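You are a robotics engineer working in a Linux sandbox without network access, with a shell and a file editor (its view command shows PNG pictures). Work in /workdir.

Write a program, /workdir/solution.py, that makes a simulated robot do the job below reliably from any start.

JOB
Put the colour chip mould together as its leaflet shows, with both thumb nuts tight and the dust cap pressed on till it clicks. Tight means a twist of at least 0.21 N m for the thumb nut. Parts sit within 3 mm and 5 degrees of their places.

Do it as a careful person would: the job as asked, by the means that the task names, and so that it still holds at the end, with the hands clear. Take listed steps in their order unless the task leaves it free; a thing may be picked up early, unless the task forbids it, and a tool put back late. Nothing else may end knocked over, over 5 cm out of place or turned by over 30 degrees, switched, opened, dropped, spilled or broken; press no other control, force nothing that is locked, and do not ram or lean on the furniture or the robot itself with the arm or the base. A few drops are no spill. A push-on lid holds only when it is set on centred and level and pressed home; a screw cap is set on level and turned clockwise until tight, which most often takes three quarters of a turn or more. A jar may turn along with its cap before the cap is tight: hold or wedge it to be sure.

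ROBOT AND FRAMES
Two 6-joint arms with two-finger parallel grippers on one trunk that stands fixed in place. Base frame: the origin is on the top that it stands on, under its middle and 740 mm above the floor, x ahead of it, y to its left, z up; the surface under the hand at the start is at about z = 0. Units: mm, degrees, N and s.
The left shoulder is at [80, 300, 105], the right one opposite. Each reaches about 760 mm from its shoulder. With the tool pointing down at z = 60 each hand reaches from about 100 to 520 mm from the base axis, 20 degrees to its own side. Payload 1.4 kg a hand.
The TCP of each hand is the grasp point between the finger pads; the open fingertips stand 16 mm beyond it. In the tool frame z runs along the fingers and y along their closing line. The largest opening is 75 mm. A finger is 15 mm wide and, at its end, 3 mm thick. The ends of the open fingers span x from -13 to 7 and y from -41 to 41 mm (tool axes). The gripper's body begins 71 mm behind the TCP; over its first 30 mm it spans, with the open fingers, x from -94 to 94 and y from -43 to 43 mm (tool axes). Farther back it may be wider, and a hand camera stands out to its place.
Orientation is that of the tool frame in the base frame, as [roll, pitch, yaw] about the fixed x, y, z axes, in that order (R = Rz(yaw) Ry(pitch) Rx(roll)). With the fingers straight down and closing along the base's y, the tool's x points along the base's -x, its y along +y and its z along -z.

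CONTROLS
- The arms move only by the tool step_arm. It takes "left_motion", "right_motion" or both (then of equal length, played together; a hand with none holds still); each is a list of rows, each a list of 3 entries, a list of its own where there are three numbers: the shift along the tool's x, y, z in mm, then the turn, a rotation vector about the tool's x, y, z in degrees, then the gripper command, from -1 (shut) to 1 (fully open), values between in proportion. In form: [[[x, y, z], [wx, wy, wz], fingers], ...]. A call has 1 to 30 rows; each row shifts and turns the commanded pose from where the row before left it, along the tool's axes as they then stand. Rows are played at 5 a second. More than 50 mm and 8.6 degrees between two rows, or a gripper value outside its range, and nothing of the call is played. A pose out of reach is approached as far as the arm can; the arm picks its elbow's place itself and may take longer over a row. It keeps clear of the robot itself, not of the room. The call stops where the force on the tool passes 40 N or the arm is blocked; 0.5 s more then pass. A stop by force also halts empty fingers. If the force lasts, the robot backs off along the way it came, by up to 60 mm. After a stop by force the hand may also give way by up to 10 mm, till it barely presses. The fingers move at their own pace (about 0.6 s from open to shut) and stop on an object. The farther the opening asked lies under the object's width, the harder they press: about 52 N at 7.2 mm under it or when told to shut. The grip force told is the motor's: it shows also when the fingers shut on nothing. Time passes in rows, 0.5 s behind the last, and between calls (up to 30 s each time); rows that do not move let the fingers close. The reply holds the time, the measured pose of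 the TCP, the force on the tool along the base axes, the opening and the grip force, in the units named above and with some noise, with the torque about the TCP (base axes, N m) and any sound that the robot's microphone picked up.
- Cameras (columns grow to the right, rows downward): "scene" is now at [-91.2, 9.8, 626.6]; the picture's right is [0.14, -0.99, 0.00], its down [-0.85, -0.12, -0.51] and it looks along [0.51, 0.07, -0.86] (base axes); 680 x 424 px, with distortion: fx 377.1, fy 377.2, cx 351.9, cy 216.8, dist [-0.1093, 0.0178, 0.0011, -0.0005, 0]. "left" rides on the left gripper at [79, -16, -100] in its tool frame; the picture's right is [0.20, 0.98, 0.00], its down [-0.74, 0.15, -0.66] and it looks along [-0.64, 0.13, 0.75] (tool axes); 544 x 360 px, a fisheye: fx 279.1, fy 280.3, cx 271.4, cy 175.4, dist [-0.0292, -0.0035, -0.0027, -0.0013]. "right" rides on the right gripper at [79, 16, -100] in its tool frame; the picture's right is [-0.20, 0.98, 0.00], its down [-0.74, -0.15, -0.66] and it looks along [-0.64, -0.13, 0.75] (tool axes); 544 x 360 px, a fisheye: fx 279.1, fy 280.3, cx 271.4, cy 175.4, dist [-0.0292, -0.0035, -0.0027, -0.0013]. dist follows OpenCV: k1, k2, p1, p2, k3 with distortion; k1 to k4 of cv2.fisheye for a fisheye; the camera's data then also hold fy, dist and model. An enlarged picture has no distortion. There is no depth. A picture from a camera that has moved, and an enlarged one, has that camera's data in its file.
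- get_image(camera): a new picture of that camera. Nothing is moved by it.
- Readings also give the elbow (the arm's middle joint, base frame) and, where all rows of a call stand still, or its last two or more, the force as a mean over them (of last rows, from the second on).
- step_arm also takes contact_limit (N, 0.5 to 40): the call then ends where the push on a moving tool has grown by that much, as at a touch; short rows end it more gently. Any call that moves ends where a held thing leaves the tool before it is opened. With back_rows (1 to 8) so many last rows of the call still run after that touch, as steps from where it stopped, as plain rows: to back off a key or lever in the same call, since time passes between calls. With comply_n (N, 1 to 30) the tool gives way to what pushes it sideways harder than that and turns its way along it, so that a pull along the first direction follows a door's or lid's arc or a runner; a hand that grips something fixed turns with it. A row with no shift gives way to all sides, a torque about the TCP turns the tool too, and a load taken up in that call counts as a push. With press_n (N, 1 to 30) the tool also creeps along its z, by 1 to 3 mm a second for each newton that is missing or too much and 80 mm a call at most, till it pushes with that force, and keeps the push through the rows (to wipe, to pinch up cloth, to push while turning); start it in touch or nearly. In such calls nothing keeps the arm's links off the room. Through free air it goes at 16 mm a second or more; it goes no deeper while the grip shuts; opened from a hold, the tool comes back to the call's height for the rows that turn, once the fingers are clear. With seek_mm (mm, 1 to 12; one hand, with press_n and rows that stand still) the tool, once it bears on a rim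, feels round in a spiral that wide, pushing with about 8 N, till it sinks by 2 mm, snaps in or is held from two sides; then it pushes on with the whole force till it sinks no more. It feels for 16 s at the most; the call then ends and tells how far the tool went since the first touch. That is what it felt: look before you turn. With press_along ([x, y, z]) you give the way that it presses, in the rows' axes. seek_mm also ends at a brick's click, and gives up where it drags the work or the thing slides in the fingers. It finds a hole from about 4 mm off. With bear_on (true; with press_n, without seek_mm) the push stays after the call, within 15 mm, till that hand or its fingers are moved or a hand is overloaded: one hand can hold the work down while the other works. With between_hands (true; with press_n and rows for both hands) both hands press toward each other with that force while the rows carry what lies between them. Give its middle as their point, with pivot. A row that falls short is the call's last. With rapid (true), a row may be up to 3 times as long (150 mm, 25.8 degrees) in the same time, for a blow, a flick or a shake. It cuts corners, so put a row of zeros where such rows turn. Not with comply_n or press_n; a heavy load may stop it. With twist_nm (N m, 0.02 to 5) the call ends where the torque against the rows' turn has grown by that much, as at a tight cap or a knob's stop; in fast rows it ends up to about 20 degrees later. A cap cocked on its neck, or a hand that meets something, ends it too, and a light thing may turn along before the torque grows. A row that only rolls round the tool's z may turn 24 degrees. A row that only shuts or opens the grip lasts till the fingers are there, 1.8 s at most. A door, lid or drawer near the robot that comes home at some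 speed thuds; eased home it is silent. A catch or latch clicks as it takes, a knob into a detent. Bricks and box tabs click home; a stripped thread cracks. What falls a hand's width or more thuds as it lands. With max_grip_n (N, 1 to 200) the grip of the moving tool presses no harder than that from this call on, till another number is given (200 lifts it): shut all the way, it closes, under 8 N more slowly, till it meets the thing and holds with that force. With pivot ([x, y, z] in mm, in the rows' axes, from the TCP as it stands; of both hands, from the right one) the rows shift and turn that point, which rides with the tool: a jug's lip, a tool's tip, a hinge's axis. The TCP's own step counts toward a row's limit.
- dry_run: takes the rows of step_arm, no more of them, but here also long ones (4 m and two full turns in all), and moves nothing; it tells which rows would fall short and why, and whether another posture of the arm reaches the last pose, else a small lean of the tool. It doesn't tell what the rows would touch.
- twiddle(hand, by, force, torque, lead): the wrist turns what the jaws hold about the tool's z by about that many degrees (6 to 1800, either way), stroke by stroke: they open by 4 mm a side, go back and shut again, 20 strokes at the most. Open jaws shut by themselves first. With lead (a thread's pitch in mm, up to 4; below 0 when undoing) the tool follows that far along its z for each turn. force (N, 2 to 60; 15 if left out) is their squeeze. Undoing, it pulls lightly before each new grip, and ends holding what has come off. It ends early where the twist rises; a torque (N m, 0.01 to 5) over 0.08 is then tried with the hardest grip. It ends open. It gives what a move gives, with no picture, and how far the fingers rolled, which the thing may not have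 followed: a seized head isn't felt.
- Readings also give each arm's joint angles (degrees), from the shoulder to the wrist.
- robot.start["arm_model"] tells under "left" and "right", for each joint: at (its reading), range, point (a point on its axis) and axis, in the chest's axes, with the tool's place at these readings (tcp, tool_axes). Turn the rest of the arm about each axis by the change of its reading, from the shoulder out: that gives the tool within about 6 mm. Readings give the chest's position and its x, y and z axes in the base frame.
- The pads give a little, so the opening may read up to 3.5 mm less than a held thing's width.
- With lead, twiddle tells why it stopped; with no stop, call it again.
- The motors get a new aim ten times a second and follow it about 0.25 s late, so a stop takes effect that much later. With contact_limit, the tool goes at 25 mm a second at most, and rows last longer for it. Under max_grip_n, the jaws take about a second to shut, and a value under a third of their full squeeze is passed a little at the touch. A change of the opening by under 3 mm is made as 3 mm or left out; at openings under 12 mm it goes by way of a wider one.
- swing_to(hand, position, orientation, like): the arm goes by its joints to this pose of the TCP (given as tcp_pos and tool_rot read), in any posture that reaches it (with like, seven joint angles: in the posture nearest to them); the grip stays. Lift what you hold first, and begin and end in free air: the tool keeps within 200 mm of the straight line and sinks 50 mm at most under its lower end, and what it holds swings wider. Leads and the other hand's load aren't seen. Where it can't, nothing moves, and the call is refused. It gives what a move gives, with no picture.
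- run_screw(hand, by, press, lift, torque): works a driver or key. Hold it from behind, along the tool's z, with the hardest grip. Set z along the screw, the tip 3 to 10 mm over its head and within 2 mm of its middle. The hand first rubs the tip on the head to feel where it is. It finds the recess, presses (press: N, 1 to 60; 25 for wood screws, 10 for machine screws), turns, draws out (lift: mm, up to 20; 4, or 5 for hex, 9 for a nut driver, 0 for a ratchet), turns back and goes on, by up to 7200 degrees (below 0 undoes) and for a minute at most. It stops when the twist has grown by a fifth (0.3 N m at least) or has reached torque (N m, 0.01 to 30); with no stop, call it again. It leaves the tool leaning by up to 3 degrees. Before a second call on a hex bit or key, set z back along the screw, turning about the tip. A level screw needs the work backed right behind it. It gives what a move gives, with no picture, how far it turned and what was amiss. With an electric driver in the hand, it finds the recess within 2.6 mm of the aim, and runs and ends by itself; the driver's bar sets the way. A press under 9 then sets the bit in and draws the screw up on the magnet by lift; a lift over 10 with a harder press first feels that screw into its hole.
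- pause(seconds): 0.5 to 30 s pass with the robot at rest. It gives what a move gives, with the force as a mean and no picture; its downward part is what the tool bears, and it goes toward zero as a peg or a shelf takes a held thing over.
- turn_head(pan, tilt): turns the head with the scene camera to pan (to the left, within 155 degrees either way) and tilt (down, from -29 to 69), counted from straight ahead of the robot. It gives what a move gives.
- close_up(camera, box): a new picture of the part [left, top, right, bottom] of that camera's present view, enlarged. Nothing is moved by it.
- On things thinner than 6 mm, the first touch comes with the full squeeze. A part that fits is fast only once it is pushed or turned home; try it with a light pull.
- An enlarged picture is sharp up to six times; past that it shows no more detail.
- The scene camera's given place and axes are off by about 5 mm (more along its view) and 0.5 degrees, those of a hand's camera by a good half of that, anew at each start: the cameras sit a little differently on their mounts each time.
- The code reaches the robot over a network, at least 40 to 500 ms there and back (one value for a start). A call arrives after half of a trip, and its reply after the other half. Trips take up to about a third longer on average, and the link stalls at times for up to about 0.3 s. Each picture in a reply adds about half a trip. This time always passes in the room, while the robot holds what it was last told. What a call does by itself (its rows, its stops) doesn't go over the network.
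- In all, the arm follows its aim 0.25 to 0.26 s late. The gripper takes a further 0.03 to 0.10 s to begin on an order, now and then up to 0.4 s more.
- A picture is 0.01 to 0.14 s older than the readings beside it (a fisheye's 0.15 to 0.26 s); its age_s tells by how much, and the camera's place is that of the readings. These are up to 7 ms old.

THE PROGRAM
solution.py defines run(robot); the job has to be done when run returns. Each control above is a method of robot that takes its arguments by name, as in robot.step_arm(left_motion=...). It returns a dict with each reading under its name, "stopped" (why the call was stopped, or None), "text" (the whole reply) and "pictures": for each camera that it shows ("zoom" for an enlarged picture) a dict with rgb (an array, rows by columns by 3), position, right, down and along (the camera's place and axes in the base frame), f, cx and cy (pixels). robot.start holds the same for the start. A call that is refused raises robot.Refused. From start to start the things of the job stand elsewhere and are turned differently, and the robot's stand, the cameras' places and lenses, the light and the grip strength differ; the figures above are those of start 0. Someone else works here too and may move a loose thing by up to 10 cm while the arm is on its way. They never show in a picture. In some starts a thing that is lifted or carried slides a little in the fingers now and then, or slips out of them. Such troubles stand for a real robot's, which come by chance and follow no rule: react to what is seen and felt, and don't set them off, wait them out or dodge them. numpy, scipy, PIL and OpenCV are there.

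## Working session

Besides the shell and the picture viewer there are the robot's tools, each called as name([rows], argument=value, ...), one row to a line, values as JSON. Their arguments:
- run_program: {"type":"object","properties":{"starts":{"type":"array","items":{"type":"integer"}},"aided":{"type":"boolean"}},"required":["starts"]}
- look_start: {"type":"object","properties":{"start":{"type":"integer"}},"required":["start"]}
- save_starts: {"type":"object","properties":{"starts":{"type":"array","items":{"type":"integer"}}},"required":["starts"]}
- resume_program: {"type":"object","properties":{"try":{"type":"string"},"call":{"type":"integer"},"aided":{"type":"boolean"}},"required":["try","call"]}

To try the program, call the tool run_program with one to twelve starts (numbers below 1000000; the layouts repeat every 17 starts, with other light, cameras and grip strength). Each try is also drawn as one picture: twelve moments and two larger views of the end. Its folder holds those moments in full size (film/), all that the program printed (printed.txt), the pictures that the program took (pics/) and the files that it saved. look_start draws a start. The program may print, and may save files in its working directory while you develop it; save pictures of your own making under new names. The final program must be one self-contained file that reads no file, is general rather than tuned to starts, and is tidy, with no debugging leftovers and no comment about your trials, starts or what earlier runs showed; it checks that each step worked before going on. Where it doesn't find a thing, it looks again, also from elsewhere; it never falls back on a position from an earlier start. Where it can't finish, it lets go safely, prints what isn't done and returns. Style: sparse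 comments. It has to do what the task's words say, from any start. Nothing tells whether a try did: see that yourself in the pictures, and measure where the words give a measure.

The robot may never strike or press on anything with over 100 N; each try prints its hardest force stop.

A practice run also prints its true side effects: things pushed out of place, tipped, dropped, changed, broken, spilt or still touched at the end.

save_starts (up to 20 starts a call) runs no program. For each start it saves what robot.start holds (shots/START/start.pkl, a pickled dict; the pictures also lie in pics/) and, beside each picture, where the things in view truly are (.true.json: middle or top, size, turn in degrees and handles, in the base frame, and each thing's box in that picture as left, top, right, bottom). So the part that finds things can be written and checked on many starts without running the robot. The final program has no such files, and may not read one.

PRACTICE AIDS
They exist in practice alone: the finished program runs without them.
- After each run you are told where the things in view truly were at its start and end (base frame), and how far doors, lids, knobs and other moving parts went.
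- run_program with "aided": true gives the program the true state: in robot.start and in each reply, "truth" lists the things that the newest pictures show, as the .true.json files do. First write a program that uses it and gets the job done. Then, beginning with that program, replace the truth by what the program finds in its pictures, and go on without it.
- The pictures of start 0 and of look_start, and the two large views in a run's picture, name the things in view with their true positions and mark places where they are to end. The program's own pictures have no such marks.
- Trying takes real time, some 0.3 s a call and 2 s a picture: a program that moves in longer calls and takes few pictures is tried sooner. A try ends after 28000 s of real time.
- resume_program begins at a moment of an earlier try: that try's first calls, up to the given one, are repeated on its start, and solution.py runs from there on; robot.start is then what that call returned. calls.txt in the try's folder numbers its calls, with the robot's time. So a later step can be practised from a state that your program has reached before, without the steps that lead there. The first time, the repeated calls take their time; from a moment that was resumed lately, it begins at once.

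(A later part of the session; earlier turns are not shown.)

```bash
cd /workdir && awk '$1>=740 && $1<=1100' runs/041_start196/log.txt | cut -c1-175 | grep -v -E "  grip |  go |bolster" | head -110
```

```text
  745   height 14.4 off [0.  0.8] F [0.8, 0.0, 3.5]
  749   o92 core pin score 0.87 seen 56 sur 0 d [-0.6  0.1  0.6] [-0.1  0.1  0. ] at [239.9 -53.8  63. ] TRUE [231 -47  64] t1 y135.0
  749   held [ 0.2  0.3 19.3] axis [ -7.7   0.4 -56.8]
  749   o94 cavity insert score 0.85 seen 132 sur 2 d [-0.   0.1 -0. ] [ 0.2 -0.   0.2] at [252.8 -63.4  30.9] TRUE [245 -56  31] t0 y90.0
  750   height 18.0 off [0.1 1.4] F [-0.1, -0.8, -0.4]
  752   height 15.4 off [0.8 1.6] F [-0.4, 0.7, -0.3]
  752   height 15.4 off [0.8 1.6] F [-0.4, 0.7, -0.3]
  753   height 13.1 off [-1.   0.2] F [0.9, -1.2, 3.1]
  755   height 13.0 off [-0.9  0.2] F [2.3, -0.2, 3.5]
  755   stir 3.5
  761   height 8.2 off [ 0.1 -0.5] F [0.9, -2.1, 0.9]
  764   height -0.3 off [-0.2  0. ] F [0.5, -0.5, 1.5]
  764   height -0.3 off [-0.2  0. ] F [0.5, -0.5, 1.5]
  770   o96 cavity insert score 0.88 seen 166 sur 4 d [-0.1  0.3  0.3] [0.  0.1 0. ] at [253.1 -62.8  31.2] TRUE [245 -56  31] t0 y90.0
  770   o97 core pin score 0.78 seen 63 sur 1 d [-0.   0.1 -1. ] [-0.9 -0.3 -0. ] at [242.4 -53.4  42. ] TRUE [233 -47  43] t0 y135.0
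  770 INSTALLED core pin [ 0.  0.  0.  0. -0. 90.] clock 429.5 call 312
  770 STATE setting in the core pin 312
  772 plan core pin right cost 23.2 from [454.8 -10.6  41. ] z [-0.2  1.3 -9.9] to [ 263.9 -129.8   61.6] z [-0.9  0.9 -9.9] seat 0 [22, 22]
  785   o98 kit board score 0.95 seen 201 sur 3 d [-5.1  2.6 -2.6] [-0.6  0.4 -0.2] at [320.  -92.5  -2.6] 
  785   o99 core pin score 0.72 seen 86 sur 2 d [-2.5  1.5  1.2] [-0.8 -0.6  0. ] at [452.5  -8.9  23.7] TRUE [445   0  23] t0 y109.0
  785   o100 polish core pin 0.73 [452.5  -8.8  23.8] axis [-0.1  0.2 10. ] TRUE [445   0  23] t0 y109.0
  785   o101 core pin score 0.72 seen 86 sur 5 d [0.  0.4 1.1] [-0.8 -0.6 -0. ] at [452.5  -8.9  23.6] TRUE [445   0  23] t0 y109.0
  786 plan core pin right cost 23.2 from [449.7 -11.1  40.5] z [ 2.2  1.4 -9.7] to [ 260.9 -130.5   60.8] z [ 2.5  0.6 -9.7] seat 0 [22, 22]
  792   o102 kit board score 0.80 seen 282 sur 12 d [-0.   0.1  1.3] [ 0.2  0.8 -0.2] at [321.5 -92.6   1.3] 
  792   o103 core pin score 0.79 seen 81 sur 3 d [ 3.2  0.6 -1.6] [0.7 0.1 0. ] at [456.   -9.5  20.9] TRUE [445   0  23] t0 y109.0
  793   o104 polish core pin 0.79 [456.   -9.5  20.9] axis [-0.1 -0.  10. ] TRUE [445   0  23] t0 y109.0
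  793   o105 core pin score 0.79 seen 80 sur 1 d [ 1.2  0.6 -1.9] [-0.1 -0.2 -0. ] at [456.1  -9.4  20.6] TRUE [445   0  23] t0 y109.0
  794 plan core pin right cost 22.3 from [452.5 -12.2  40.3] z [ 1.9  1.7 -9.7] to [ 260.9 -130.4   60.9] z [ 2.5  0.6 -9.7] seat 0 [22, 22]
  799   o106 core pin score 0.86 seen 96 sur 11 d [ 0.4 -1.9  0.9] [ 0.4 -0.3  0. ] at [455.3 -11.9  23.3] TRUE [445   0  23] t0 y109.0
  803   o107 core pin score 0.88 seen 51 sur 2 d [1.2 0.8 1.2] [0.5 0.2 0. ] at [456.6 -10.9  73. ] TRUE [448   1  73] t0 y109.0
  803   held [-0.2 -0.1 17.3] axis [-14.2  -0.4 -55.5]
  807   o108 core pin score 0.87 seen 51 sur 5 d [ 2.2  0.1 -1.9] [ 0.2 -1.1  0. ] at [ 267.6 -130.    99.5] TRUE [ 258 -123  101] t1 y81.0
  807   held [-1.  -0.3 18.6] axis [-13.2  -0.4 -55.7]
  808   o110 cavity insert score 0.75 seen 269 sur 2 d [-0.2  0.3  0.5] [0.  0.1 0.4] at [ 252.8 -120.4   31.4] TRUE [ 245 -114   31] t0 y-90.0
  811   o111 core pin score 0.86 seen 51 sur 3 d [-0.6 -0.1  0.6] [-0.2  0.6 -0. ] at [ 264.  -130.3   64.7] TRUE [ 256 -124   65] t1 y81.0
  811   held [-0.2 -0.2 17.2] axis [-13.8  -0.4 -55.6]
  811   o113 cavity insert score 0.84 seen 230 sur 6 d [ 0.   0.5 -0. ] [ 0.1 -0.1 -0.2] at [ 253.1 -119.6   31. ] TRUE [ 245 -114   31] t0 y-90.0
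  813   height 17.6 off [ 0.5 -0.3] F [0.0, 0.2, 0.3]
  815   height 17.0 off [-0.6  0.8] F [-0.2, -1.1, -0.1]
  815   height 17.0 off [-0.6  0.8] F [-0.2, -1.1, -0.1]
  816   height 10.1 off [-0.9  0.7] F [0.3, -0.3, 1.1]
  818   height 3.0 off [-0.6  0.3] F [-0.4, 0.0, 5.0]
  820   height 3.0 off [-0.6  0.3] F [0.4, -1.4, 6.8]
  820   stir 2
  827   height 3.0 off [-0.5  0.5] F [-1.4, -0.7, 5.1]
  827   stir 2
  833   height 2.9 off [-0.3  0.8] F [-3.2, -3.3, 8.7]
  833   stir 2
  839   height 2.7 off [-0.6  0.6] F [-2.8, -1.7, 11.1]
  843   o114 core pin score 0.81 seen 52 sur 1 d [ 0.2  0.1 -0.3] [ 0.  -0.1  0. ] at [ 262.9 -129.3   62.9] TRUE [ 256 -124   63] t0 y80.0
  843   held [ 0.1 -0.1 16.8] axis [-13.6  -0.4 -55.7]
  843   o116 cavity insert score 0.87 seen 220 sur 3 d [ 0.   0.1 -0. ] [-0.  -0.1 -0.3] at [ 253.1 -119.4   30.9] TRUE [ 245 -114   31] t0 y-90.0
  845   height 17.3 off [ 0.9 -1.8] F [0.2, 0.3, -0.4]
  847   height 16.1 off [ 0.8 -1. ] F [0.2, 0.6, 0.6]
  847   height 16.1 off [ 0.8 -1. ] F [0.2, 0.6, 0.6]
  849   height 8.2 off [-0.4 -0.9] F [1.2, -0.1, 0.3]
  851   height 3.1 off [-0.9 -1.2] F [-0.3, -0.8, 8.9]
  853   height 3.2 off [-0.8 -1. ] F [-0.3, 0.0, 9.5]
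  853   stir 2
  861   height 3.2 off [ 0.  -0.2] F [-2.4, -0.5, 5.6]
  861   stir 2
  869   height 3.1 off [-0.5 -0.5] F [-1.8, -2.6, 9.2]
  869   stir 2
  876   height 2.8 off [-0.1  0.1] F [-4.6, -3.0, 12.9]
  882   o117 core pin score 0.83 seen 51 sur 0 d [ 0.7  0.1 -0.6] [ 0.  0. -0.] at [ 265.5 -129.    62.3] TRUE [ 257 -122   62] t1 y80.0
  882   held [ 0.2 -0.1 16.8] axis [-13.7  -0.4 -55.6]
  882   o119 cavity insert score 0.84 seen 223 sur 8 d [-0.1 -0.4 -0.1] [ 0.   0.  -0.3] at [ 253.1 -120.    30.8] TRUE [ 245 -113   31] t0 y-91.0
  884   height 17.5 off [-0.1  1.2] F [-1.2, -0.7, -0.3]
  885   height 17.5 off [-0.1  1.2] F [-0.1, -0.2, 0.3]
  885   height 17.5 off [-0.1  1.2] F [-0.1, -0.2, 0.3]
  887   height 16.5 off [-0.9  1.7] F [0.2, 0.3, 4.6]
  887   stir 3.5
  892   height 16.7 off [-1.8  2.9] F [-0.6, -0.8, 3.2]
  897   o120 core pin score 0.85 seen 52 sur 0 d [ 0.7  0.1 -0.6] [ 0.   0.1 -0. ] at [ 263.8 -129.4   61.5] TRUE [ 256 -123   61] t1 y80.0
  897   held [ 0.2 -0.1 16.8] axis [-13.8  -0.4 -55.6]
  897   o122 cavity insert score 0.85 seen 219 sur 2 d [-0.4 -0.1  0.1] [-0.  -0.1  0. ] at [ 252.7 -119.2   31. ] TRUE [ 245 -113   31] t0 y-91.0
  899   height 18.1 off [ 0.5 -0.4] F [1.2, -0.3, -0.2]
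  901   height 16.9 off [ 0.2 -0.4] F [-0.3, -0.7, 0.0]
  901   height 16.9 off [ 0.2 -0.4] F [-0.3, -0.7, 0.0]
  902   height 9.8 off [-0.5 -0.3] F [-0.1, 0.0, -0.2]
  903   height 3.1 off [-0.1 -0.2] F [-0.2, -0.6, 5.8]
  905   height 3.1 off [-0.  -0.1] F [-0.9, -0.1, 8.1]
  905   stir 2
  911   height 3.3 off [-0.1 -0.2] F [-1.1, -1.2, 3.5]
  911   stir 2
  918   height 3.0 off [ 0.  -0.1] F [-2.0, -0.5, 8.8]
  918   stir 2
  925   height 2.9 off [-0.3 -0.2] F [-1.4, -2.5, 13.2]
  930   o123 core pin score 0.83 seen 51 sur 0 d [ 0.8  0.  -0.7] [-0.1 -0.1  0. ] at [ 263.7 -127.3   62.2] TRUE [ 256 -121   62] t0 y79.0
  930   held [ 0.2 -0.1 16.7] axis [-13.7  -0.3 -55.6]
  930   o125 cavity insert score 0.84 seen 222 sur 4 d [-0.1 -0.2  0. ] [0.1 0.  0.2] at [ 252.9 -119.    31. ] TRUE [ 245 -113   31] t0 y-90.0
  932   height 18.4 off [-1.8 -0.9] F [-0.2, 0.3, -0.1]
  934   height 16.3 off [-1.7 -0.4] F [-0.7, 0.0, 0.4]
  934   height 16.3 off [-1.7 -0.4] F [-0.7, 0.0, 0.4]
  936   height 16.0 off [-1.9 -0.1] F [-0.3, 0.5, 8.6]
  936   stir 3.5
  942   height 16.2 off [-2.4  0.7] F [0.0, -1.6, 3.0]
  946   o126 core pin score 0.84 seen 52 sur 0 d [ 0.7  0.1 -0.7] [ 0.  -0.1  0. ] at [ 264.9 -129.5   61.5] TRUE [ 256 -123   62] t1 y80.0
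  946   held [ 0.3 -0.1 16.7] axis [-13.6  -0.4 -55.7]
  947   o128 cavity insert score 0.84 seen 218 sur 2 d [ 0.5 -0.1 -0.3] [-0. -0.  0.] at [ 253.9 -119.5   30.6] TRUE [ 245 -113   31] t0 y-90.0
  948   height 19.2 off [0.7 1.1] F [-0.7, 1.5, -0.5]
  949   height 16.3 off [1.6 0.3] F [0.1, 0.3, -0.2]
  949   height 16.3 off [1.6 0.3] F [0.1, 0.3, -0.2]
  951   height 10.2 off [0.5 0.2] F [0.6, 0.4, 0.8]
  953   height 3.1 off [0.1 0.2] F [0.9, 0.7, 5.5]
  954   height 3.1 off [0.2 0.4] F [-1.0, -0.1, 6.7]
  954   stir 2
  961   height 3.1 off [0.3 0.3] F [-1.3, -1.2, 6.3]
  961   stir 2
  967   height 3.0 off [0.3 0.4] F [-2.1, -1.1, 8.8]
```

```bash
cd /workdir; ls; wc -l src/*.py; cat build.sh
```

```text
__pycache__
an4.py
build.sh
bushlog.py
cal.pkl
cal.py
dev.py
dims.py
e1.py
e2.py
e3.py
e4.py
e5.py
e6.py
e7.py
ed.py
errfit.py
exp1.py
exp2.py
exp3.py
exp4.py
fing.py
fits.pkl
kin.py
lg.sh
mkstate.py
mont.py
mounts.pkl
pics
rect.py
runs
shots
show.py
solution.py
src
src_030
src_035
src_036
src_037
src_041
start0
t.py
t1.py
t10.py
t11.py
t12.py
t13.py
t14.py
t15.py
t16.py
t17.py
t18.py
t19.py
t2.py
t20.py
t21.py
t22.py
t23.py
t24.py
t25.py
t26.py
t27.py
t28.py
t3.py
t4.py
t5.py
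t6.py
t7.py
t8.py
t9.py
tscan.py
tsurvey.py
v
z_debug.py
z_exp.py
z_state.py
z_truth.py
   212 src/a_geom.py
   171 src/b_parts.py
   281 src/c_vision.py
   134 src/d_belief.py
   219 src/e_arm.py
   181 src/f_plan.py
   299 src/g_look.py
   345 src/h_job.py
   101 src/h_znuts.py
   262 src/i_job.py
  2205 total
#!/bin/bash
# usage: build.sh [extra dev files]
cd /workdir; cat src/*.py "$@" > solution.py; python3 -m py_compile solution.py
```

```bash
cd /workdir; cat src/h_job.py
```

```text
# ---------------------------------------------------------------- handling

class Seat:
    """A place for a part on what fills another seat.

    The part enters depth mm above it, from aside mm along its x. Later it may go travel mm farther down,
    and till its neighbours are in it may lie play mm off along x.
    """

    def __init__(self, kind, under, local, depth, aside=0.0, travel=0.0, play=0.0):
        self.kind, self.under, self.local = kind, under, local
        self.depth, self.aside, self.travel, self.play = depth, aside, travel, play
        self.part = None

    @property
    def host(self):
        return self.under.part

    @property
    def T(self):
        return self.host.T @ self.local

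    def nearest(self, part):
        """The pose in this seat that is nearest to the part's."""
        off = np.clip(apply(inv(self.T), part.T[:3, 3]), (-self.play, 0, -self.travel), (self.play, 0, 0))
        return min(self.T @ pose(off) @ self.kind.alike, key=lambda T: norm(twist_to(T, part.T)[3:]))

    def has(self, part, mm, degrees):
        T = self.nearest(part)
        return norm((T - part.T)[:3, 3]) < mm and self.kind.turn_between(T, part.T) < degrees


class Hands(Lookout):
    """Takes parts and sets them into their seats."""

    def __init__(self, robot):
        super().__init__(robot)
        self.planner = Planner(self.arms, self.room)
        self.parked, self.calibrated, self.attempt = set(), set(), None

    def travel(self, arm, goal, least_lift=0):
        self.parked.discard(arm)
        for leg in self.planner.path(arm, goal, least_lift):
            arm.reach(leg, 45)

    def park(self, arm):
        if arm not in self.parked:
            aside = np.clip((self.board.T[1, 3] if self.board else 0) + 200 * arm.side, -300, 300)
            heading = spin(z=np.degrees(np.arcsin(aside / 330)))
            self.travel(arm, shift(60, 300 * arm.side) @ heading @ shift(330, 0, 190) @ spin(y=160), 8)
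            self.parked.add(arm)

    def use(self, arm):
        """Parks all arms but this one."""
        for other in self.arms:
            if other is not arm:
                self.park(other)

    def peer(self, arm, point, yaw=0, lean=0, roll=0):
        """Brings the arm's camera over the point, lower and steeper if need be; tells whether it could."""
        heading = np.degrees(np.arctan2(*(point - arm.chain.point[0])[1::-1]))
        for (slant, drop), outward in product(((25, 0), (17, Planner.HOVER)), (0, 10, 20, 30, 40, -15, -30)):
            R = spin(z=heading) @ spin(y=-outward) @ spin(z=yaw) @ spin(y=180 + lean) @ spin(x=roll)
            T = pose(point - apply(R, arm.seat[:3, 3] + (230 - drop + outward) * turn([0, -slant, 0])[:, 2])) @ R
            T = raised(T, max(0, 105 - drop - apply(T, arm.shape.points)[:, 2].min()))
            under = raised(T, -drop)
            if (np.isfinite(self.planner.rough_costs(arm, under[None], 0))
                    and self.planner.clearance(arm.shape, T, 30) > 20):
                self.use(arm)
                if self.planner.allowed(arm, under):
                    self.travel(arm, T)
                    return True
        return False

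    def peer_any(self, point, yaw=0, lean=0):
        """The arm whose camera has been brought over the point, if any."""
        arms = sorted(self.arms, key=lambda arm: norm(point - arm.chain.point[0]) + 150 * (arm in self.parked))
        return next((arm for arm in arms if self.peer(arm, point, yaw, lean)), None)

    def calibrate(self, arm):
        """Learns the errors of the arm and its camera from the fingers and the bolster."""
        fingers = Thing(self.belief, FINGERS, arm.T, np.zeros((6, 6)))
        fingers.put(arm.T, np.zeros((6, 6)), arm)
        seen = []
        for *attitude, opening in ((0, 0, 0, 70), (60, 15, -8, 40), (10, -22, 8, 15), (-60, 5, 8, 55)):
            arm.grip(opening)
            if self.peer(arm, self.bolster.T[:3, 3], *attitude):
                view = arm.look(np.r_[self.outline(self.bolster), apply(arm.T, [(0, 0, -25)])])
                fingers.shape = arm.shape
                self.observe(fingers, view, 0.65)
                seen.append(self.observe(self.bolster, view))
        if seen and not any(seen):
            raise Lost(self.bolster)
        self.calibrated.add(arm)

    def rests(self, part):
        """Poses on free spots of the board to put the part down in; from the tipped ones it falls onto a face."""
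        kind = part.kind
        faces, upright = kind.faces[:1], (part.T @ kind.alike)[:, 2, 2].max()
        if upright < 0.995:
            stubby = kind.half[2] < 1.35 * kind.half[0]
            tips = ((0, 15), (0, -15), (15, 0), (-15, 0))[:stubby * (1 if kind.turned else 4)]
            faces = kind.faces + [spin(*tip) for tip in tips] + [spin(y=97.5)] * int(kind.turned and upright < -0.7)
        poses = [spin(z=yaw) @ face for face in faces
                 for yaw in range(0, 1 if kind.turned and face[2, 2] ** 2 > 0.99 else 360, 30)]
        return [shift(x, y, BOARD_TOP - kind.bottom(T)) @ T for x, y in self.free_spots(part) for T in poses]

    def plan(self, part, seats, thorough=True):
        """The next move for a part; if the robot refuses poses, one arm may be in the other's way."""
        move = self.planner.plan(part, [seat.T for seat in seats], self.rests(part))
        if self.planner.refusals and len(self.parked) < 2 and (thorough or not move):
            self.use(None)
            return self.plan(part, seats)
        return move

    def approach(self, part, seats, move):
        """Looks at the part from close by and settles on a way to grip it."""
        for yaw in (0, 60, -60, 0, 0):
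            if move:
                arm = move.arm
                self.attempt = arm, part.T @ move.take
                self.use(arm)
                self.travel(arm, drawn_back(part.T @ move.take, Planner.HOVER))
                arm.grip(min(75, move.width + 25))
            elif not (arm := self.peer_any(part.T[:3, 3], yaw)):
                continue
            self.inspect(arm, part)
            move = self.plan(part, seats, thorough=False)
            if move and move.arm is arm:
                off = twist_to(arm.T, drawn_back(part.T @ move.take, Planner.HOVER))
                if norm(off[:3]) < 28 and norm(off[3:]) < 25:
                    self.attempt = arm, part.T @ move.take
                    return move
        raise Lost(part)

    def take(self, part, move):
        arm = move.arm

        def at(height):
            return drawn_back(part.T @ move.take, height)

        arm.grip(move.opening[0])
        arm.go(at(Planner.HOVER - 10), 3)
        arm.go(at(apply(part.T, part.shape.points)[:, 2].max() - apply(at(0), PAD)[2] + 7), 1.5)
        part.loosen((1, 1, 0), (0, 0, 1))
        if not self.observe(part, arm.look(self.outline(part, 4)), 0.44):
            raise Missed(part)
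        arm.go(at(4), 1.0)
        arm.go(at(0), 0.8)
        arm.grip(0, part.kind.squeeze)
        if abs(arm.opening - move.width + 1.5) > 3.5:
            arm.grip(move.opening[0])
            raise Missed(part)
        held, closing = inv(arm.T) @ part.T, move.take[:3, 1]
        held = pose(held[:3, 3] * (1, 0, 1), swing(held[:3, :3] @ closing, (0, 1, 0)) @ held[:3, :3])
        part.put(arm.T @ held, spread(held, (1.2, 0.3, 1.2), (0.7, 2, 0.7)), arm)
        arm.load, arm.origin = part, arm.T
        arm.go(drawn_back(arm.T, Planner.HOVER), 3, step=12)
        self.check_load(arm, arm.look(self.outline(part, 6)))

    def check_load(self, arm, view):
        """Finds how the part now lies in the fingers."""
        part = arm.load
        for slid in (1, 4, 10):
            self.belief.fade(part.own, 1, slid ** 2 * spread(part.local, (1, 0.1, 1), (0.15, 2.5, 0.15)))
            if arm.opening > 3 and self.observe(part, view, 0.5):
                return
        raise Failed(f'the {part.kind.name} is not seen in the hand')

    def tool_for(self, goal, move):
        """The tool's pose that brings its load to the goal."""
        part = move.arm.load
        T = goal @ move.leave @ inv(move.take)
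        if part.kind.turned:
            R = (goal @ move.leave @ part.local)[:3, :3]
            T = pose(T[:3, 3], swing(R[:, 2], T[:3, 2]) @ R)
        return T @ inv(part.local)

    def release(self, arm, opening, up=UP):
        part, arm.load, arm.lag = arm.load, None, np.zeros(3)
        part.put(part.T, spread(part.T, 2, 3))
        arm.trace([raised(arm.T, -1)])
        arm.grip(opening)
        arm.trace([pose(up * (Planner.HOVER + 5)) @ arm.T], 8)

    def lower(self, arm, T, spare):
        """Lowers the load toward the tool's pose T till it bears on something."""
        arm.go(raised(T, spare), 1.5)
        for height in np.linspace(spare, -4, int(spare / 6) + 2)[1:]:
            arm.trace([raised(T, height)], 2.5)
            if arm.T[2, 3] - T[2, 3] > height + 5:
                break

    def put_down(self, move):
        arm = move.arm
        self.attempt = arm, move.goal @ move.leave
        self.travel(arm, raised(self.tool_for(move.goal, move), Planner.HOVER - 15))
        self.check_load(arm, arm.look(self.outline(arm.load, 6)))
        self.lower(arm, self.tool_for(move.goal, move), 5)
        self.release(arm, move.opening[1])

    def put_back(self, arm):
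        """Returns the load to where it was taken; forgets it if it has left the fingers."""
        part = arm.load
        arm.grip(0)
        if arm.opening < 3:
            arm.load = None
            self.forget(part)
            return
        arm.trace([raised(arm.T, 30)], 8)
        self.travel(arm, raised(arm.origin, Planner.HOVER))
        self.lower(arm, arm.origin, 20)
        self.release(arm, arm.opening + 10)

    def sight_mould(self, view, host=None):
        """Learns from the view where the mould stands, and a host part on it."""
        for shifted, least in ((0.5, 0.5), (4, 0.5), (12, 0.4)):
            self.bolster.loosen((shifted, shifted, 0), (0, 0, shifted / 2))
            if any([self.observe(thing, view, least) for thing in self.mould()[::-1] if thing.kind in (PLATE, BOLSTER)]):
                return host and host.kind not in (PLATE, BOLSTER) and self.observe(host, view)
        raise Lost(self.bolster)

    def stir(self, arm, T, radius, rock):
        """Circles round T to let the load find its way in, and rocks it in case it has wedged."""
        hold, kind = pose(arm.load.T[:3, 3]), arm.load.kind
        twist = 0 if kind.turned else 50 * radius / kind.radius ** 1.2
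        rock *= min(1, 25 / kind.radius)
        a = np.linspace(0, 4 * np.pi, 17)
        size = np.abs(np.sin(a / 4)) ** 0.5
        arm.trace([shift(*(radius * k * np.array([np.cos(b), np.sin(b)]))) @ hold
                   @ spin(*(k * np.array([rock * np.cos(b), rock * np.sin(b), twist * np.sin(1.5 * b)])))
                   @ inv(hold) @ T for b, k in zip(a, size)])

    def height(self, arm, seat):
        return apply(inv(seat.T), arm.load.T[:3, 3])[2]

    def bear_down(self, arm, at, limit, rest):
        """Presses ever harder, till the force has grown by the limit or a click comes, and gives way sideways."""
        up, aside, arm.snapped = (at(1) - at(0))[:3, 3], np.zeros(3), False
        for depth in range(6, 100, 6):
            arm.trace([pose(aside) @ at(-depth)], 3, still=2)
            push = arm.force - rest
            if arm.snapped or push @ up > limit or arm.force @ up > 34:
                break
            aside += 0.8 * (push - (push @ up) * up)
        arm.trace([at(-3)], 8)

    def push_in(self, arm, seat, at):
        """Lowers the load step by step; the soft arm presses with about 0.7 N for each mm that it lags."""
        height, stuck, rest = self.height(arm, seat), 0, arm.force
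        while height > (2.3 if stuck else 1.0):
            inside = height < seat.depth - 3
            if stuck > (3 if inside else 1):
                return False
            if seat.kind is BUSH and height < seat.depth - 5:
                break
            if stuck and inside:
                self.stir(arm, at(height - 1 - 5 * stuck), 2, 2.5)
            elif stuck:
                self.stir(arm, at(height - 4.5), 3.5, 0)
            else:
                arm.trace([at(max(height - (12 if inside else 8), -5))], 3)
            height, before = self.height(arm, seat), height
            stuck = 0 if height < before - 1.5 else stuck + 1
        if seat.kind is BUSH:   # it may be a tight fit
            self.bear_down(arm, at, 27, rest)
        return self.height(arm, seat) < 2.5

    def insert(self, move, seat):
        arm, part, depth = move.arm, move.arm.load, seat.depth

        def at(height, aside=0.0):
            return self.tool_for(seat.T @ shift(aside, 0, height), move) @ shift(*offset)

        def sight(points):
            view = arm.look(np.r_[points, self.outline(part, 3)])
            self.check_load(arm, view)
            self.sight_mould(view, seat.host)

        def near(height, aside, within):
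            arm.go(at(height, aside), within, 2, step=6)
            if self.height(arm, seat) > height + 5:
                raise Failed(f'something is in the way of the {part.kind.name}')

        top = apply(self.bolster.T, self.bolster.shape.points)[:, 2].max()
        peek, offset = shift(y=45 * arm.side * (part.kind is PLATE)), (0, 0)
        self.attempt = arm, move.goal @ move.leave
        self.travel(arm, at(max(depth + 25, top + 8 - part.kind.bottom(seat.T)), seat.aside) @ peek)
        sight(self.outline(self.bolster))
        for offset in ((0, 0), (1.6, 0), (-1.6, 0), (0, 0), (0, 1.3), (0, -1.3), (3, 0), (-3, 0)):
            if arm.chain.slack(arm.joints(at(0))) < 1 or self.planner.clearance(arm.shape, at(0), 1, [part]) < -1:
                raise Failed(f'the {part.kind.name} has slid too far in the fingers')
            arm.go(at(depth + 7 + 2 * seat.aside, seat.aside) @ peek, 1.2, step=8)
            sight(apply(seat.T, corners(-part.kind.half - 15, part.kind.half + 15)))
            if seat.aside or part.kind is PLATE:
                near(depth + 6, seat.aside, 1.2)
            for height in (4, 2.5):
                near(depth + height, -0.1 * seat.aside, 0.5)
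            if self.push_in(arm, seat, at):
                if seat.aside:   # slides it against the pocket's end
                    arm.trace([at(-1, seat.aside), at(-1, 1)], 3)
                return
            arm.trace([at(depth + 8)], 5)
        raise Failed(f'the {part.kind.name} does not go in')

    def confirm(self, view, part, seat):
        """Looks whether the part sits in the seat, and notes what it finds."""
        def doubt(across, along, lean, twist):
            return np.diag(np.square([across + seat.play / 2, across, along, lean, lean, twist]))

        self.sight_mould(view, seat.host)
        part.put(seat.nearest(part), doubt(0.8, 1.5, 1.2, 1.2), seat.host)
        if self.observe(part, view) and seat.has(part, 2.8, 4.5):
            T = seat.nearest(part)
            part.put(moved(T, twist_to(T, part.T) * (0.6, 0.6, 0, 0, 0, 0.6)), doubt(0.4, 0.2, 0.2, 0.5), seat.host)
            seat.part = part
        else:
            part.put(part.T, spread(part.T, 3, 5))
        return seat.part

    def views_of(self, thing):
        """Yields pictures of the thing from several sides."""
        for yaw, lean in ((0, 10), (70, 0), (-70, 0)):
            if arm := self.peer_any(thing.T[:3, 3], yaw, lean):
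                yield arm.look(self.outline(thing, max(0, 50 - thing.kind.radius)))

    def face_axis(self, T, span):
        """The arm that best points down the z axis of T, its pose there, and how far it can roll either way."""
        options = []
        for arm in self.arms:
            tools = np.array([T @ spin(y=180) @ spin(z=a) for a in range(0, 360, 10)])
            costs = self.planner.rough_costs(arm, tools, -100) + [self.planner.own_cost(arm, T) / 2 for T in tools]
            for i in np.argsort(np.abs(arm.joints(tools)[:, 5]))[:19]:
                for n in range(span // 50, span // 10 + 1):
                    worst = costs[np.arange(i - n, i + n + 1) % 36].max()
                    options.append((worst - 2 * n + (arm in self.parked), arm, tools[i], 10 * n))
        for cost, arm, tool, span in sorted(options, key=lambda option: option[0])[:150]:
            rolls = [tool @ spin(z=a) for a in np.linspace(-span, span, span // 10 + 1)]
            if np.isfinite(cost):
                self.use(arm)
                if self.planner.allowed(arm, *rolls):
                    return arm, tool, span
        raise Failed('no hand reaches the mould from above')
```

```bash
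cd /workdir; cat src/i_job.py
```

```text
# ---------------------------------------------------------------- the job

class Job(Hands):
    def __init__(self, robot):
        super().__init__(robot)
        ends = np.eye(4), spin(z=180)
        self.base = base = Seat(BOLSTER, None, np.eye(4), 0)
        inserts = [Seat(INSERT, base, end @ shift(28.5, 0, 1), 12, aside=6.5, play=1.5) for end in ends]
        plate = Seat(PLATE, base, shift(z=21), 32.3)
        bush = Seat(BUSH, plate, shift(z=10.2), 13.8)
        self.inner = [Seat(RUNNER, base, shift(z=1), 12, play=3), *inserts,
                      *(Seat(CORE_PIN, insert, shift(9.3, 11, 12), 14) for insert in inserts),
                      *(Seat(GUIDE_PIN, base, end @ shift(58, -16, 9), 12) for end in ends)]
        self.seats = [*self.inner, plate,
                      *(Seat(NUT, base, end @ shift(80, 0, 44.4), 10.9, travel=7.5) for end in ends), bush,
                      Seat(RING, bush, shift(z=2.3), 20.2), Seat(CAP, bush, shift(z=18.8), 6.2, travel=1.8)]
        self.reviewed = self.clicked = False
        self.nuts, self.turns, self.unseen = {}, 0, {}

    def overview(self):
        """Parks the arms and turns the head to the board."""
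        self.use(None)
        return self.head.face(self.board.T[:3, 3])

    def survey(self):
        del self.things[1:]
        self.board = self.bolster = None
        view = View(self.head.lens, self.head)
        for y in (0, 400, -400, None):
            if self.locate_board(view):
                break
            if y is None:
                raise Failed('the kit board is not in sight')
            view = self.head.face((300, y))
        view = self.overview()
        self.locate_board(view)
        self.observe(self.board, view, 0.45)
        self.observe(self.add(LEAFLET, self.board.T @ shift(LEAFLET_FOOT, 0, 2), (8, 25, 0), (0, 0, 3)), view, 0.45)
        self.locate_cloths(view)
        tiles = self.find_bolster()
        self.scan(PLATE, tiles)
        self.scan_closely(PARTS[1:], tiles)
        self.base.part = self.bolster

    def find_bolster(self):
        for pan in (0, 120, -120):
            self.overview()
            self.head.face(self.board.T[:3, 3] + (0, pan, 0))
            tiles = self.tiles()
            if self.locate_bolster(tiles):
                return tiles
        raise Failed('the bolster is not in sight')

    def find_in(self, seat):
        """Looks whether a missing part has fallen into this seat."""
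        part = self.add(seat.kind, seat.T @ shift(z=seat.depth / 5), 0, 0)
        part.put(part.T, spread(part.T, (1.5, 1.5, seat.depth / 3), 3), seat.host)
        try:
            for view in self.views_of(part):
                self.screen(view, part)
                fit = self.belief.match(part, view)
                if fit.score > 0.7 and self.plausible(seat.kind, fit, view, []):
                    return self.add(seat.kind, fit.T, 3, 5)
        finally:
            self.things.remove(part)

    def find(self, kind, seats):
        """Looks for a missing part with the head, then with the hands, first where no camera has seen the table."""
        view, missing = self.overview(), self.missing(kind)
        self.scan_closely([kind], self.tiles())
        for seat in seats:
            if self.missing(kind) == missing and any(norm(seat.T[:3, 3] - spot) < 100 for spot, _ in self.misled[kind]):
                self.find_in(seat)
        points, odds = self.hideouts(kind)
        odds[self.shown(view, points, 12)] *= 0.15
        unseen = self.unseen[kind] = self.unseen.get(kind, np.ones(len(points))) ** 0.8
        near = np.exp(-(norm(points[:, None] - points, axis=2) / 70) ** 2)
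        for yaw in (0, 50, -50) * 8:
            if self.missing(kind) < missing:
                return
            best = (near @ (odds * unseen)).argmax()
            unseen *= 1 - 0.6 * near[best]
            if arm := self.peer_any(points[best], yaw):
                view = arm.look(points[best] + corners([-120, -120, 0], [120, 120, 30]))
                for strict in (True, False):
                    self.scan(kind, [view], strict, 0.6 if strict else 0.68)
                unseen[self.shown(view, points, 40)] *= 0.1
        if self.missing(kind) == missing:
            self.misled[kind].clear()
            del self.unseen[kind]
            raise Failed(f'a {kind.name} is not in sight')

    def unseat(self, part):
        """Takes a part to be loose again, wherever it now seems to be."""
        part.put(part.T, spread(part.T, 3, 5))
        for seat in self.seats:
            if seat.part is part:
                seat.part = None
                self.turns = 0 if seat.kind is NUT else self.turns

    def forget(self, thing):
        super().forget(thing)
        self.unseat(thing)

    def free_hands(self):
        for arm in self.arms:
            if arm.load:
                self.put_back(arm)
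            elif arm not in self.parked:
                arm.grip(min(75, arm.opening + 10))
                arm.trace([drawn_back(arm.T, np.clip(130 - arm.T[2, 3], 0, 50))], 10)

    def recover(self, trouble):
        """Frees the hands after a mishap and finds what has gone astray."""
        if self.attempt:
            self.planner.spurned.append(self.attempt)
            self.attempt = None
        laden = any(arm.load for arm in self.arms)
        self.free_hands()
        if isinstance(trouble, Lost) and trouble.part is self.bolster:
            self.find_bolster()
        elif isinstance(trouble, Lost) and trouble.part in self.mould():
            self.unseat(trouble.part)
        elif isinstance(trouble, Lost) and trouble.part in self.things:
            trouble.part.misses += isinstance(trouble, Missed)
            if not isinstance(trouble, Missed) or trouble.part.misses > 2:
                self.forget(trouble.part)
        if laden and not self.reviewed:
            self.review()

    def install(self, kind, seats):
        """Brings a part of this kind one move nearer to one of the seats."""
        dropped = self.missing(kind) and any(doubt < 1 for _, doubt in self.misled[kind])
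        if dropped or not self.loose(kind):
            self.find(kind, seats)
        for part in self.loose(kind):
            for seat in seats:
                if seat.has(part, 9, 15) and any(self.confirm(view, part, seat) for view in self.views_of(part)):
                    return
        astray = [part for part in self.loose(kind)
                  if (np.abs(apply(inv(self.bolster.T), part.T[:3, 3])) < BOLSTER.half)[:2].all()]
        moves = {part: self.plan(part, seats) for part in astray or self.loose(kind)}
        part = min(moves, key=lambda part: getattr(moves[part], 'cost', np.inf))
        move = self.approach(part, seats, moves[part])
        self.take(part, move)
        self.unseen.pop(kind, None)
        if move.seat is None:
            return self.put_down(move)
        arm, seat = move.arm, seats[move.seat]
        arm.snapped = False
        self.insert(move, seat)
        self.release(arm, move.opening[1], seat.T[:3, 2])
        self.clicked = kind is CAP and arm.snapped
        self.confirm(arm.look(self.outline(part, 30)), part, seat)

    def review(self):
        """Checks that all parts set so far are still in their seats."""
        doubtful = [seat for seat in self.inner if seat.part]
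        complete = doubtful == self.inner
        for view in self.views_of(self.bolster):
            self.sight_mould(view)
            for seat in doubtful:
                seat.part.loosen(0.3, 0.3)
            doubtful = [seat for seat in doubtful if not (self.observe(seat.part, view, 0.5) and seat.has(seat.part, 3, 5))]
            if not doubtful:
                break
        for seat in doubtful:
            self.unseat(seat.part)
        self.reviewed = complete

    def screw_down(self, seats):
        """Winds both nuts nearly home before either is tightened, so that the plate stays level."""
        seat = seats[self.turns % 2]
        if seat.part not in self.nuts:
            self.nuts[seat.part] = Nut(self, seat)
        self.nuts[seat.part].work(tight=self.turns > 0)
        self.turns += 1

    def press(self, cap):
        """Presses the cap with the shut fingers till it snaps on, and then on its high side if it leans."""
        arm, facing, _ = self.face_axis(cap.T @ shift(z=24), 0)

        def at(height):
            return pose(apply(cap.T, (0, 0, 8 + height)) - 6 * lean, facing[:3, :3]) @ pose(-PAD)

        def look():
            view = arm.look(self.outline(cap, 45))
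            self.sight_mould(view)
            cap.loosen((0.7, 0.7, 1), 1)
            if not self.observe(cap, view):
                raise Lost(cap)

        lean = np.zeros(3)
        arm.grip(0, 200)
        self.travel(arm, at(30))
        look()
        for _ in range(3):
            arm.go(at(10), 1.5)
            arm.go(at(2), 0.7)
            self.bear_down(arm, at, 20 if self.clicked else 31, arm.force)
            self.clicked |= arm.snapped
            arm.trace([at(30)], 8)
            look()
            off = cap.parent.T[:3, :3] @ (cap.local[:3, 3] * (1, 1, 0))
            if not self.clicked or norm(off) < 2:
                return
            lean = unit(off)

    def next_step(self):
        """What is to be done next, in the leaflet's order, and the way to do it."""
        nuts = [seat for seat in self.seats if seat.kind is NUT]
        if not self.base.part:
            return 'finding the kit', self.survey
        for arm in self.arms:
            if arm not in self.calibrated:
                return f'learning the errors of the {arm.name} arm', lambda: self.calibrate(arm)
        for seat in self.seats:
            if seat.kind is BUSH and self.turns < 4:
                return f'turning the thumb nuts, round {self.turns + 1}', lambda: self.screw_down(nuts)
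            if seat.kind is PLATE and not self.reviewed:
                return 'checking the parts under the top plate', self.review
            if not seat.part:
                seats = [other for other in self.seats if other.kind is seat.kind and not other.part]
                return f'setting in the {seat.kind.name}', lambda: self.install(seat.kind, seats)
        if not self.clicked:
            return 'pressing the dust cap on', lambda: self.press(self.seats[-1].part)

    def build(self):
        tries, trouble = Counter(), None
        while step := self.next_step():
            name, action = step
            tries[name] += 1
            if tries[name] > 40:
                raise Failed(f'{name} and all after it ({trouble})')
            try:
                if trouble:
                    trouble = self.recover(trouble)
                else:
                    action()
                    self.attempt = None
            except Exception as failure:
                trouble = failure

    def withdraw(self):
        self.free_hands()
        self.use(None)


def run(robot):
    job = Job(robot)
    try:
        job.build()
        print('The mould is together, its nuts are tight and the cap has clicked.')
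    except Failed as trouble:
        print('Not done:', trouble)
    for _ in range(3):
        try:
            return job.withdraw()
        except Exception as trouble:
            print('The hands are not parked:', trouble)
```

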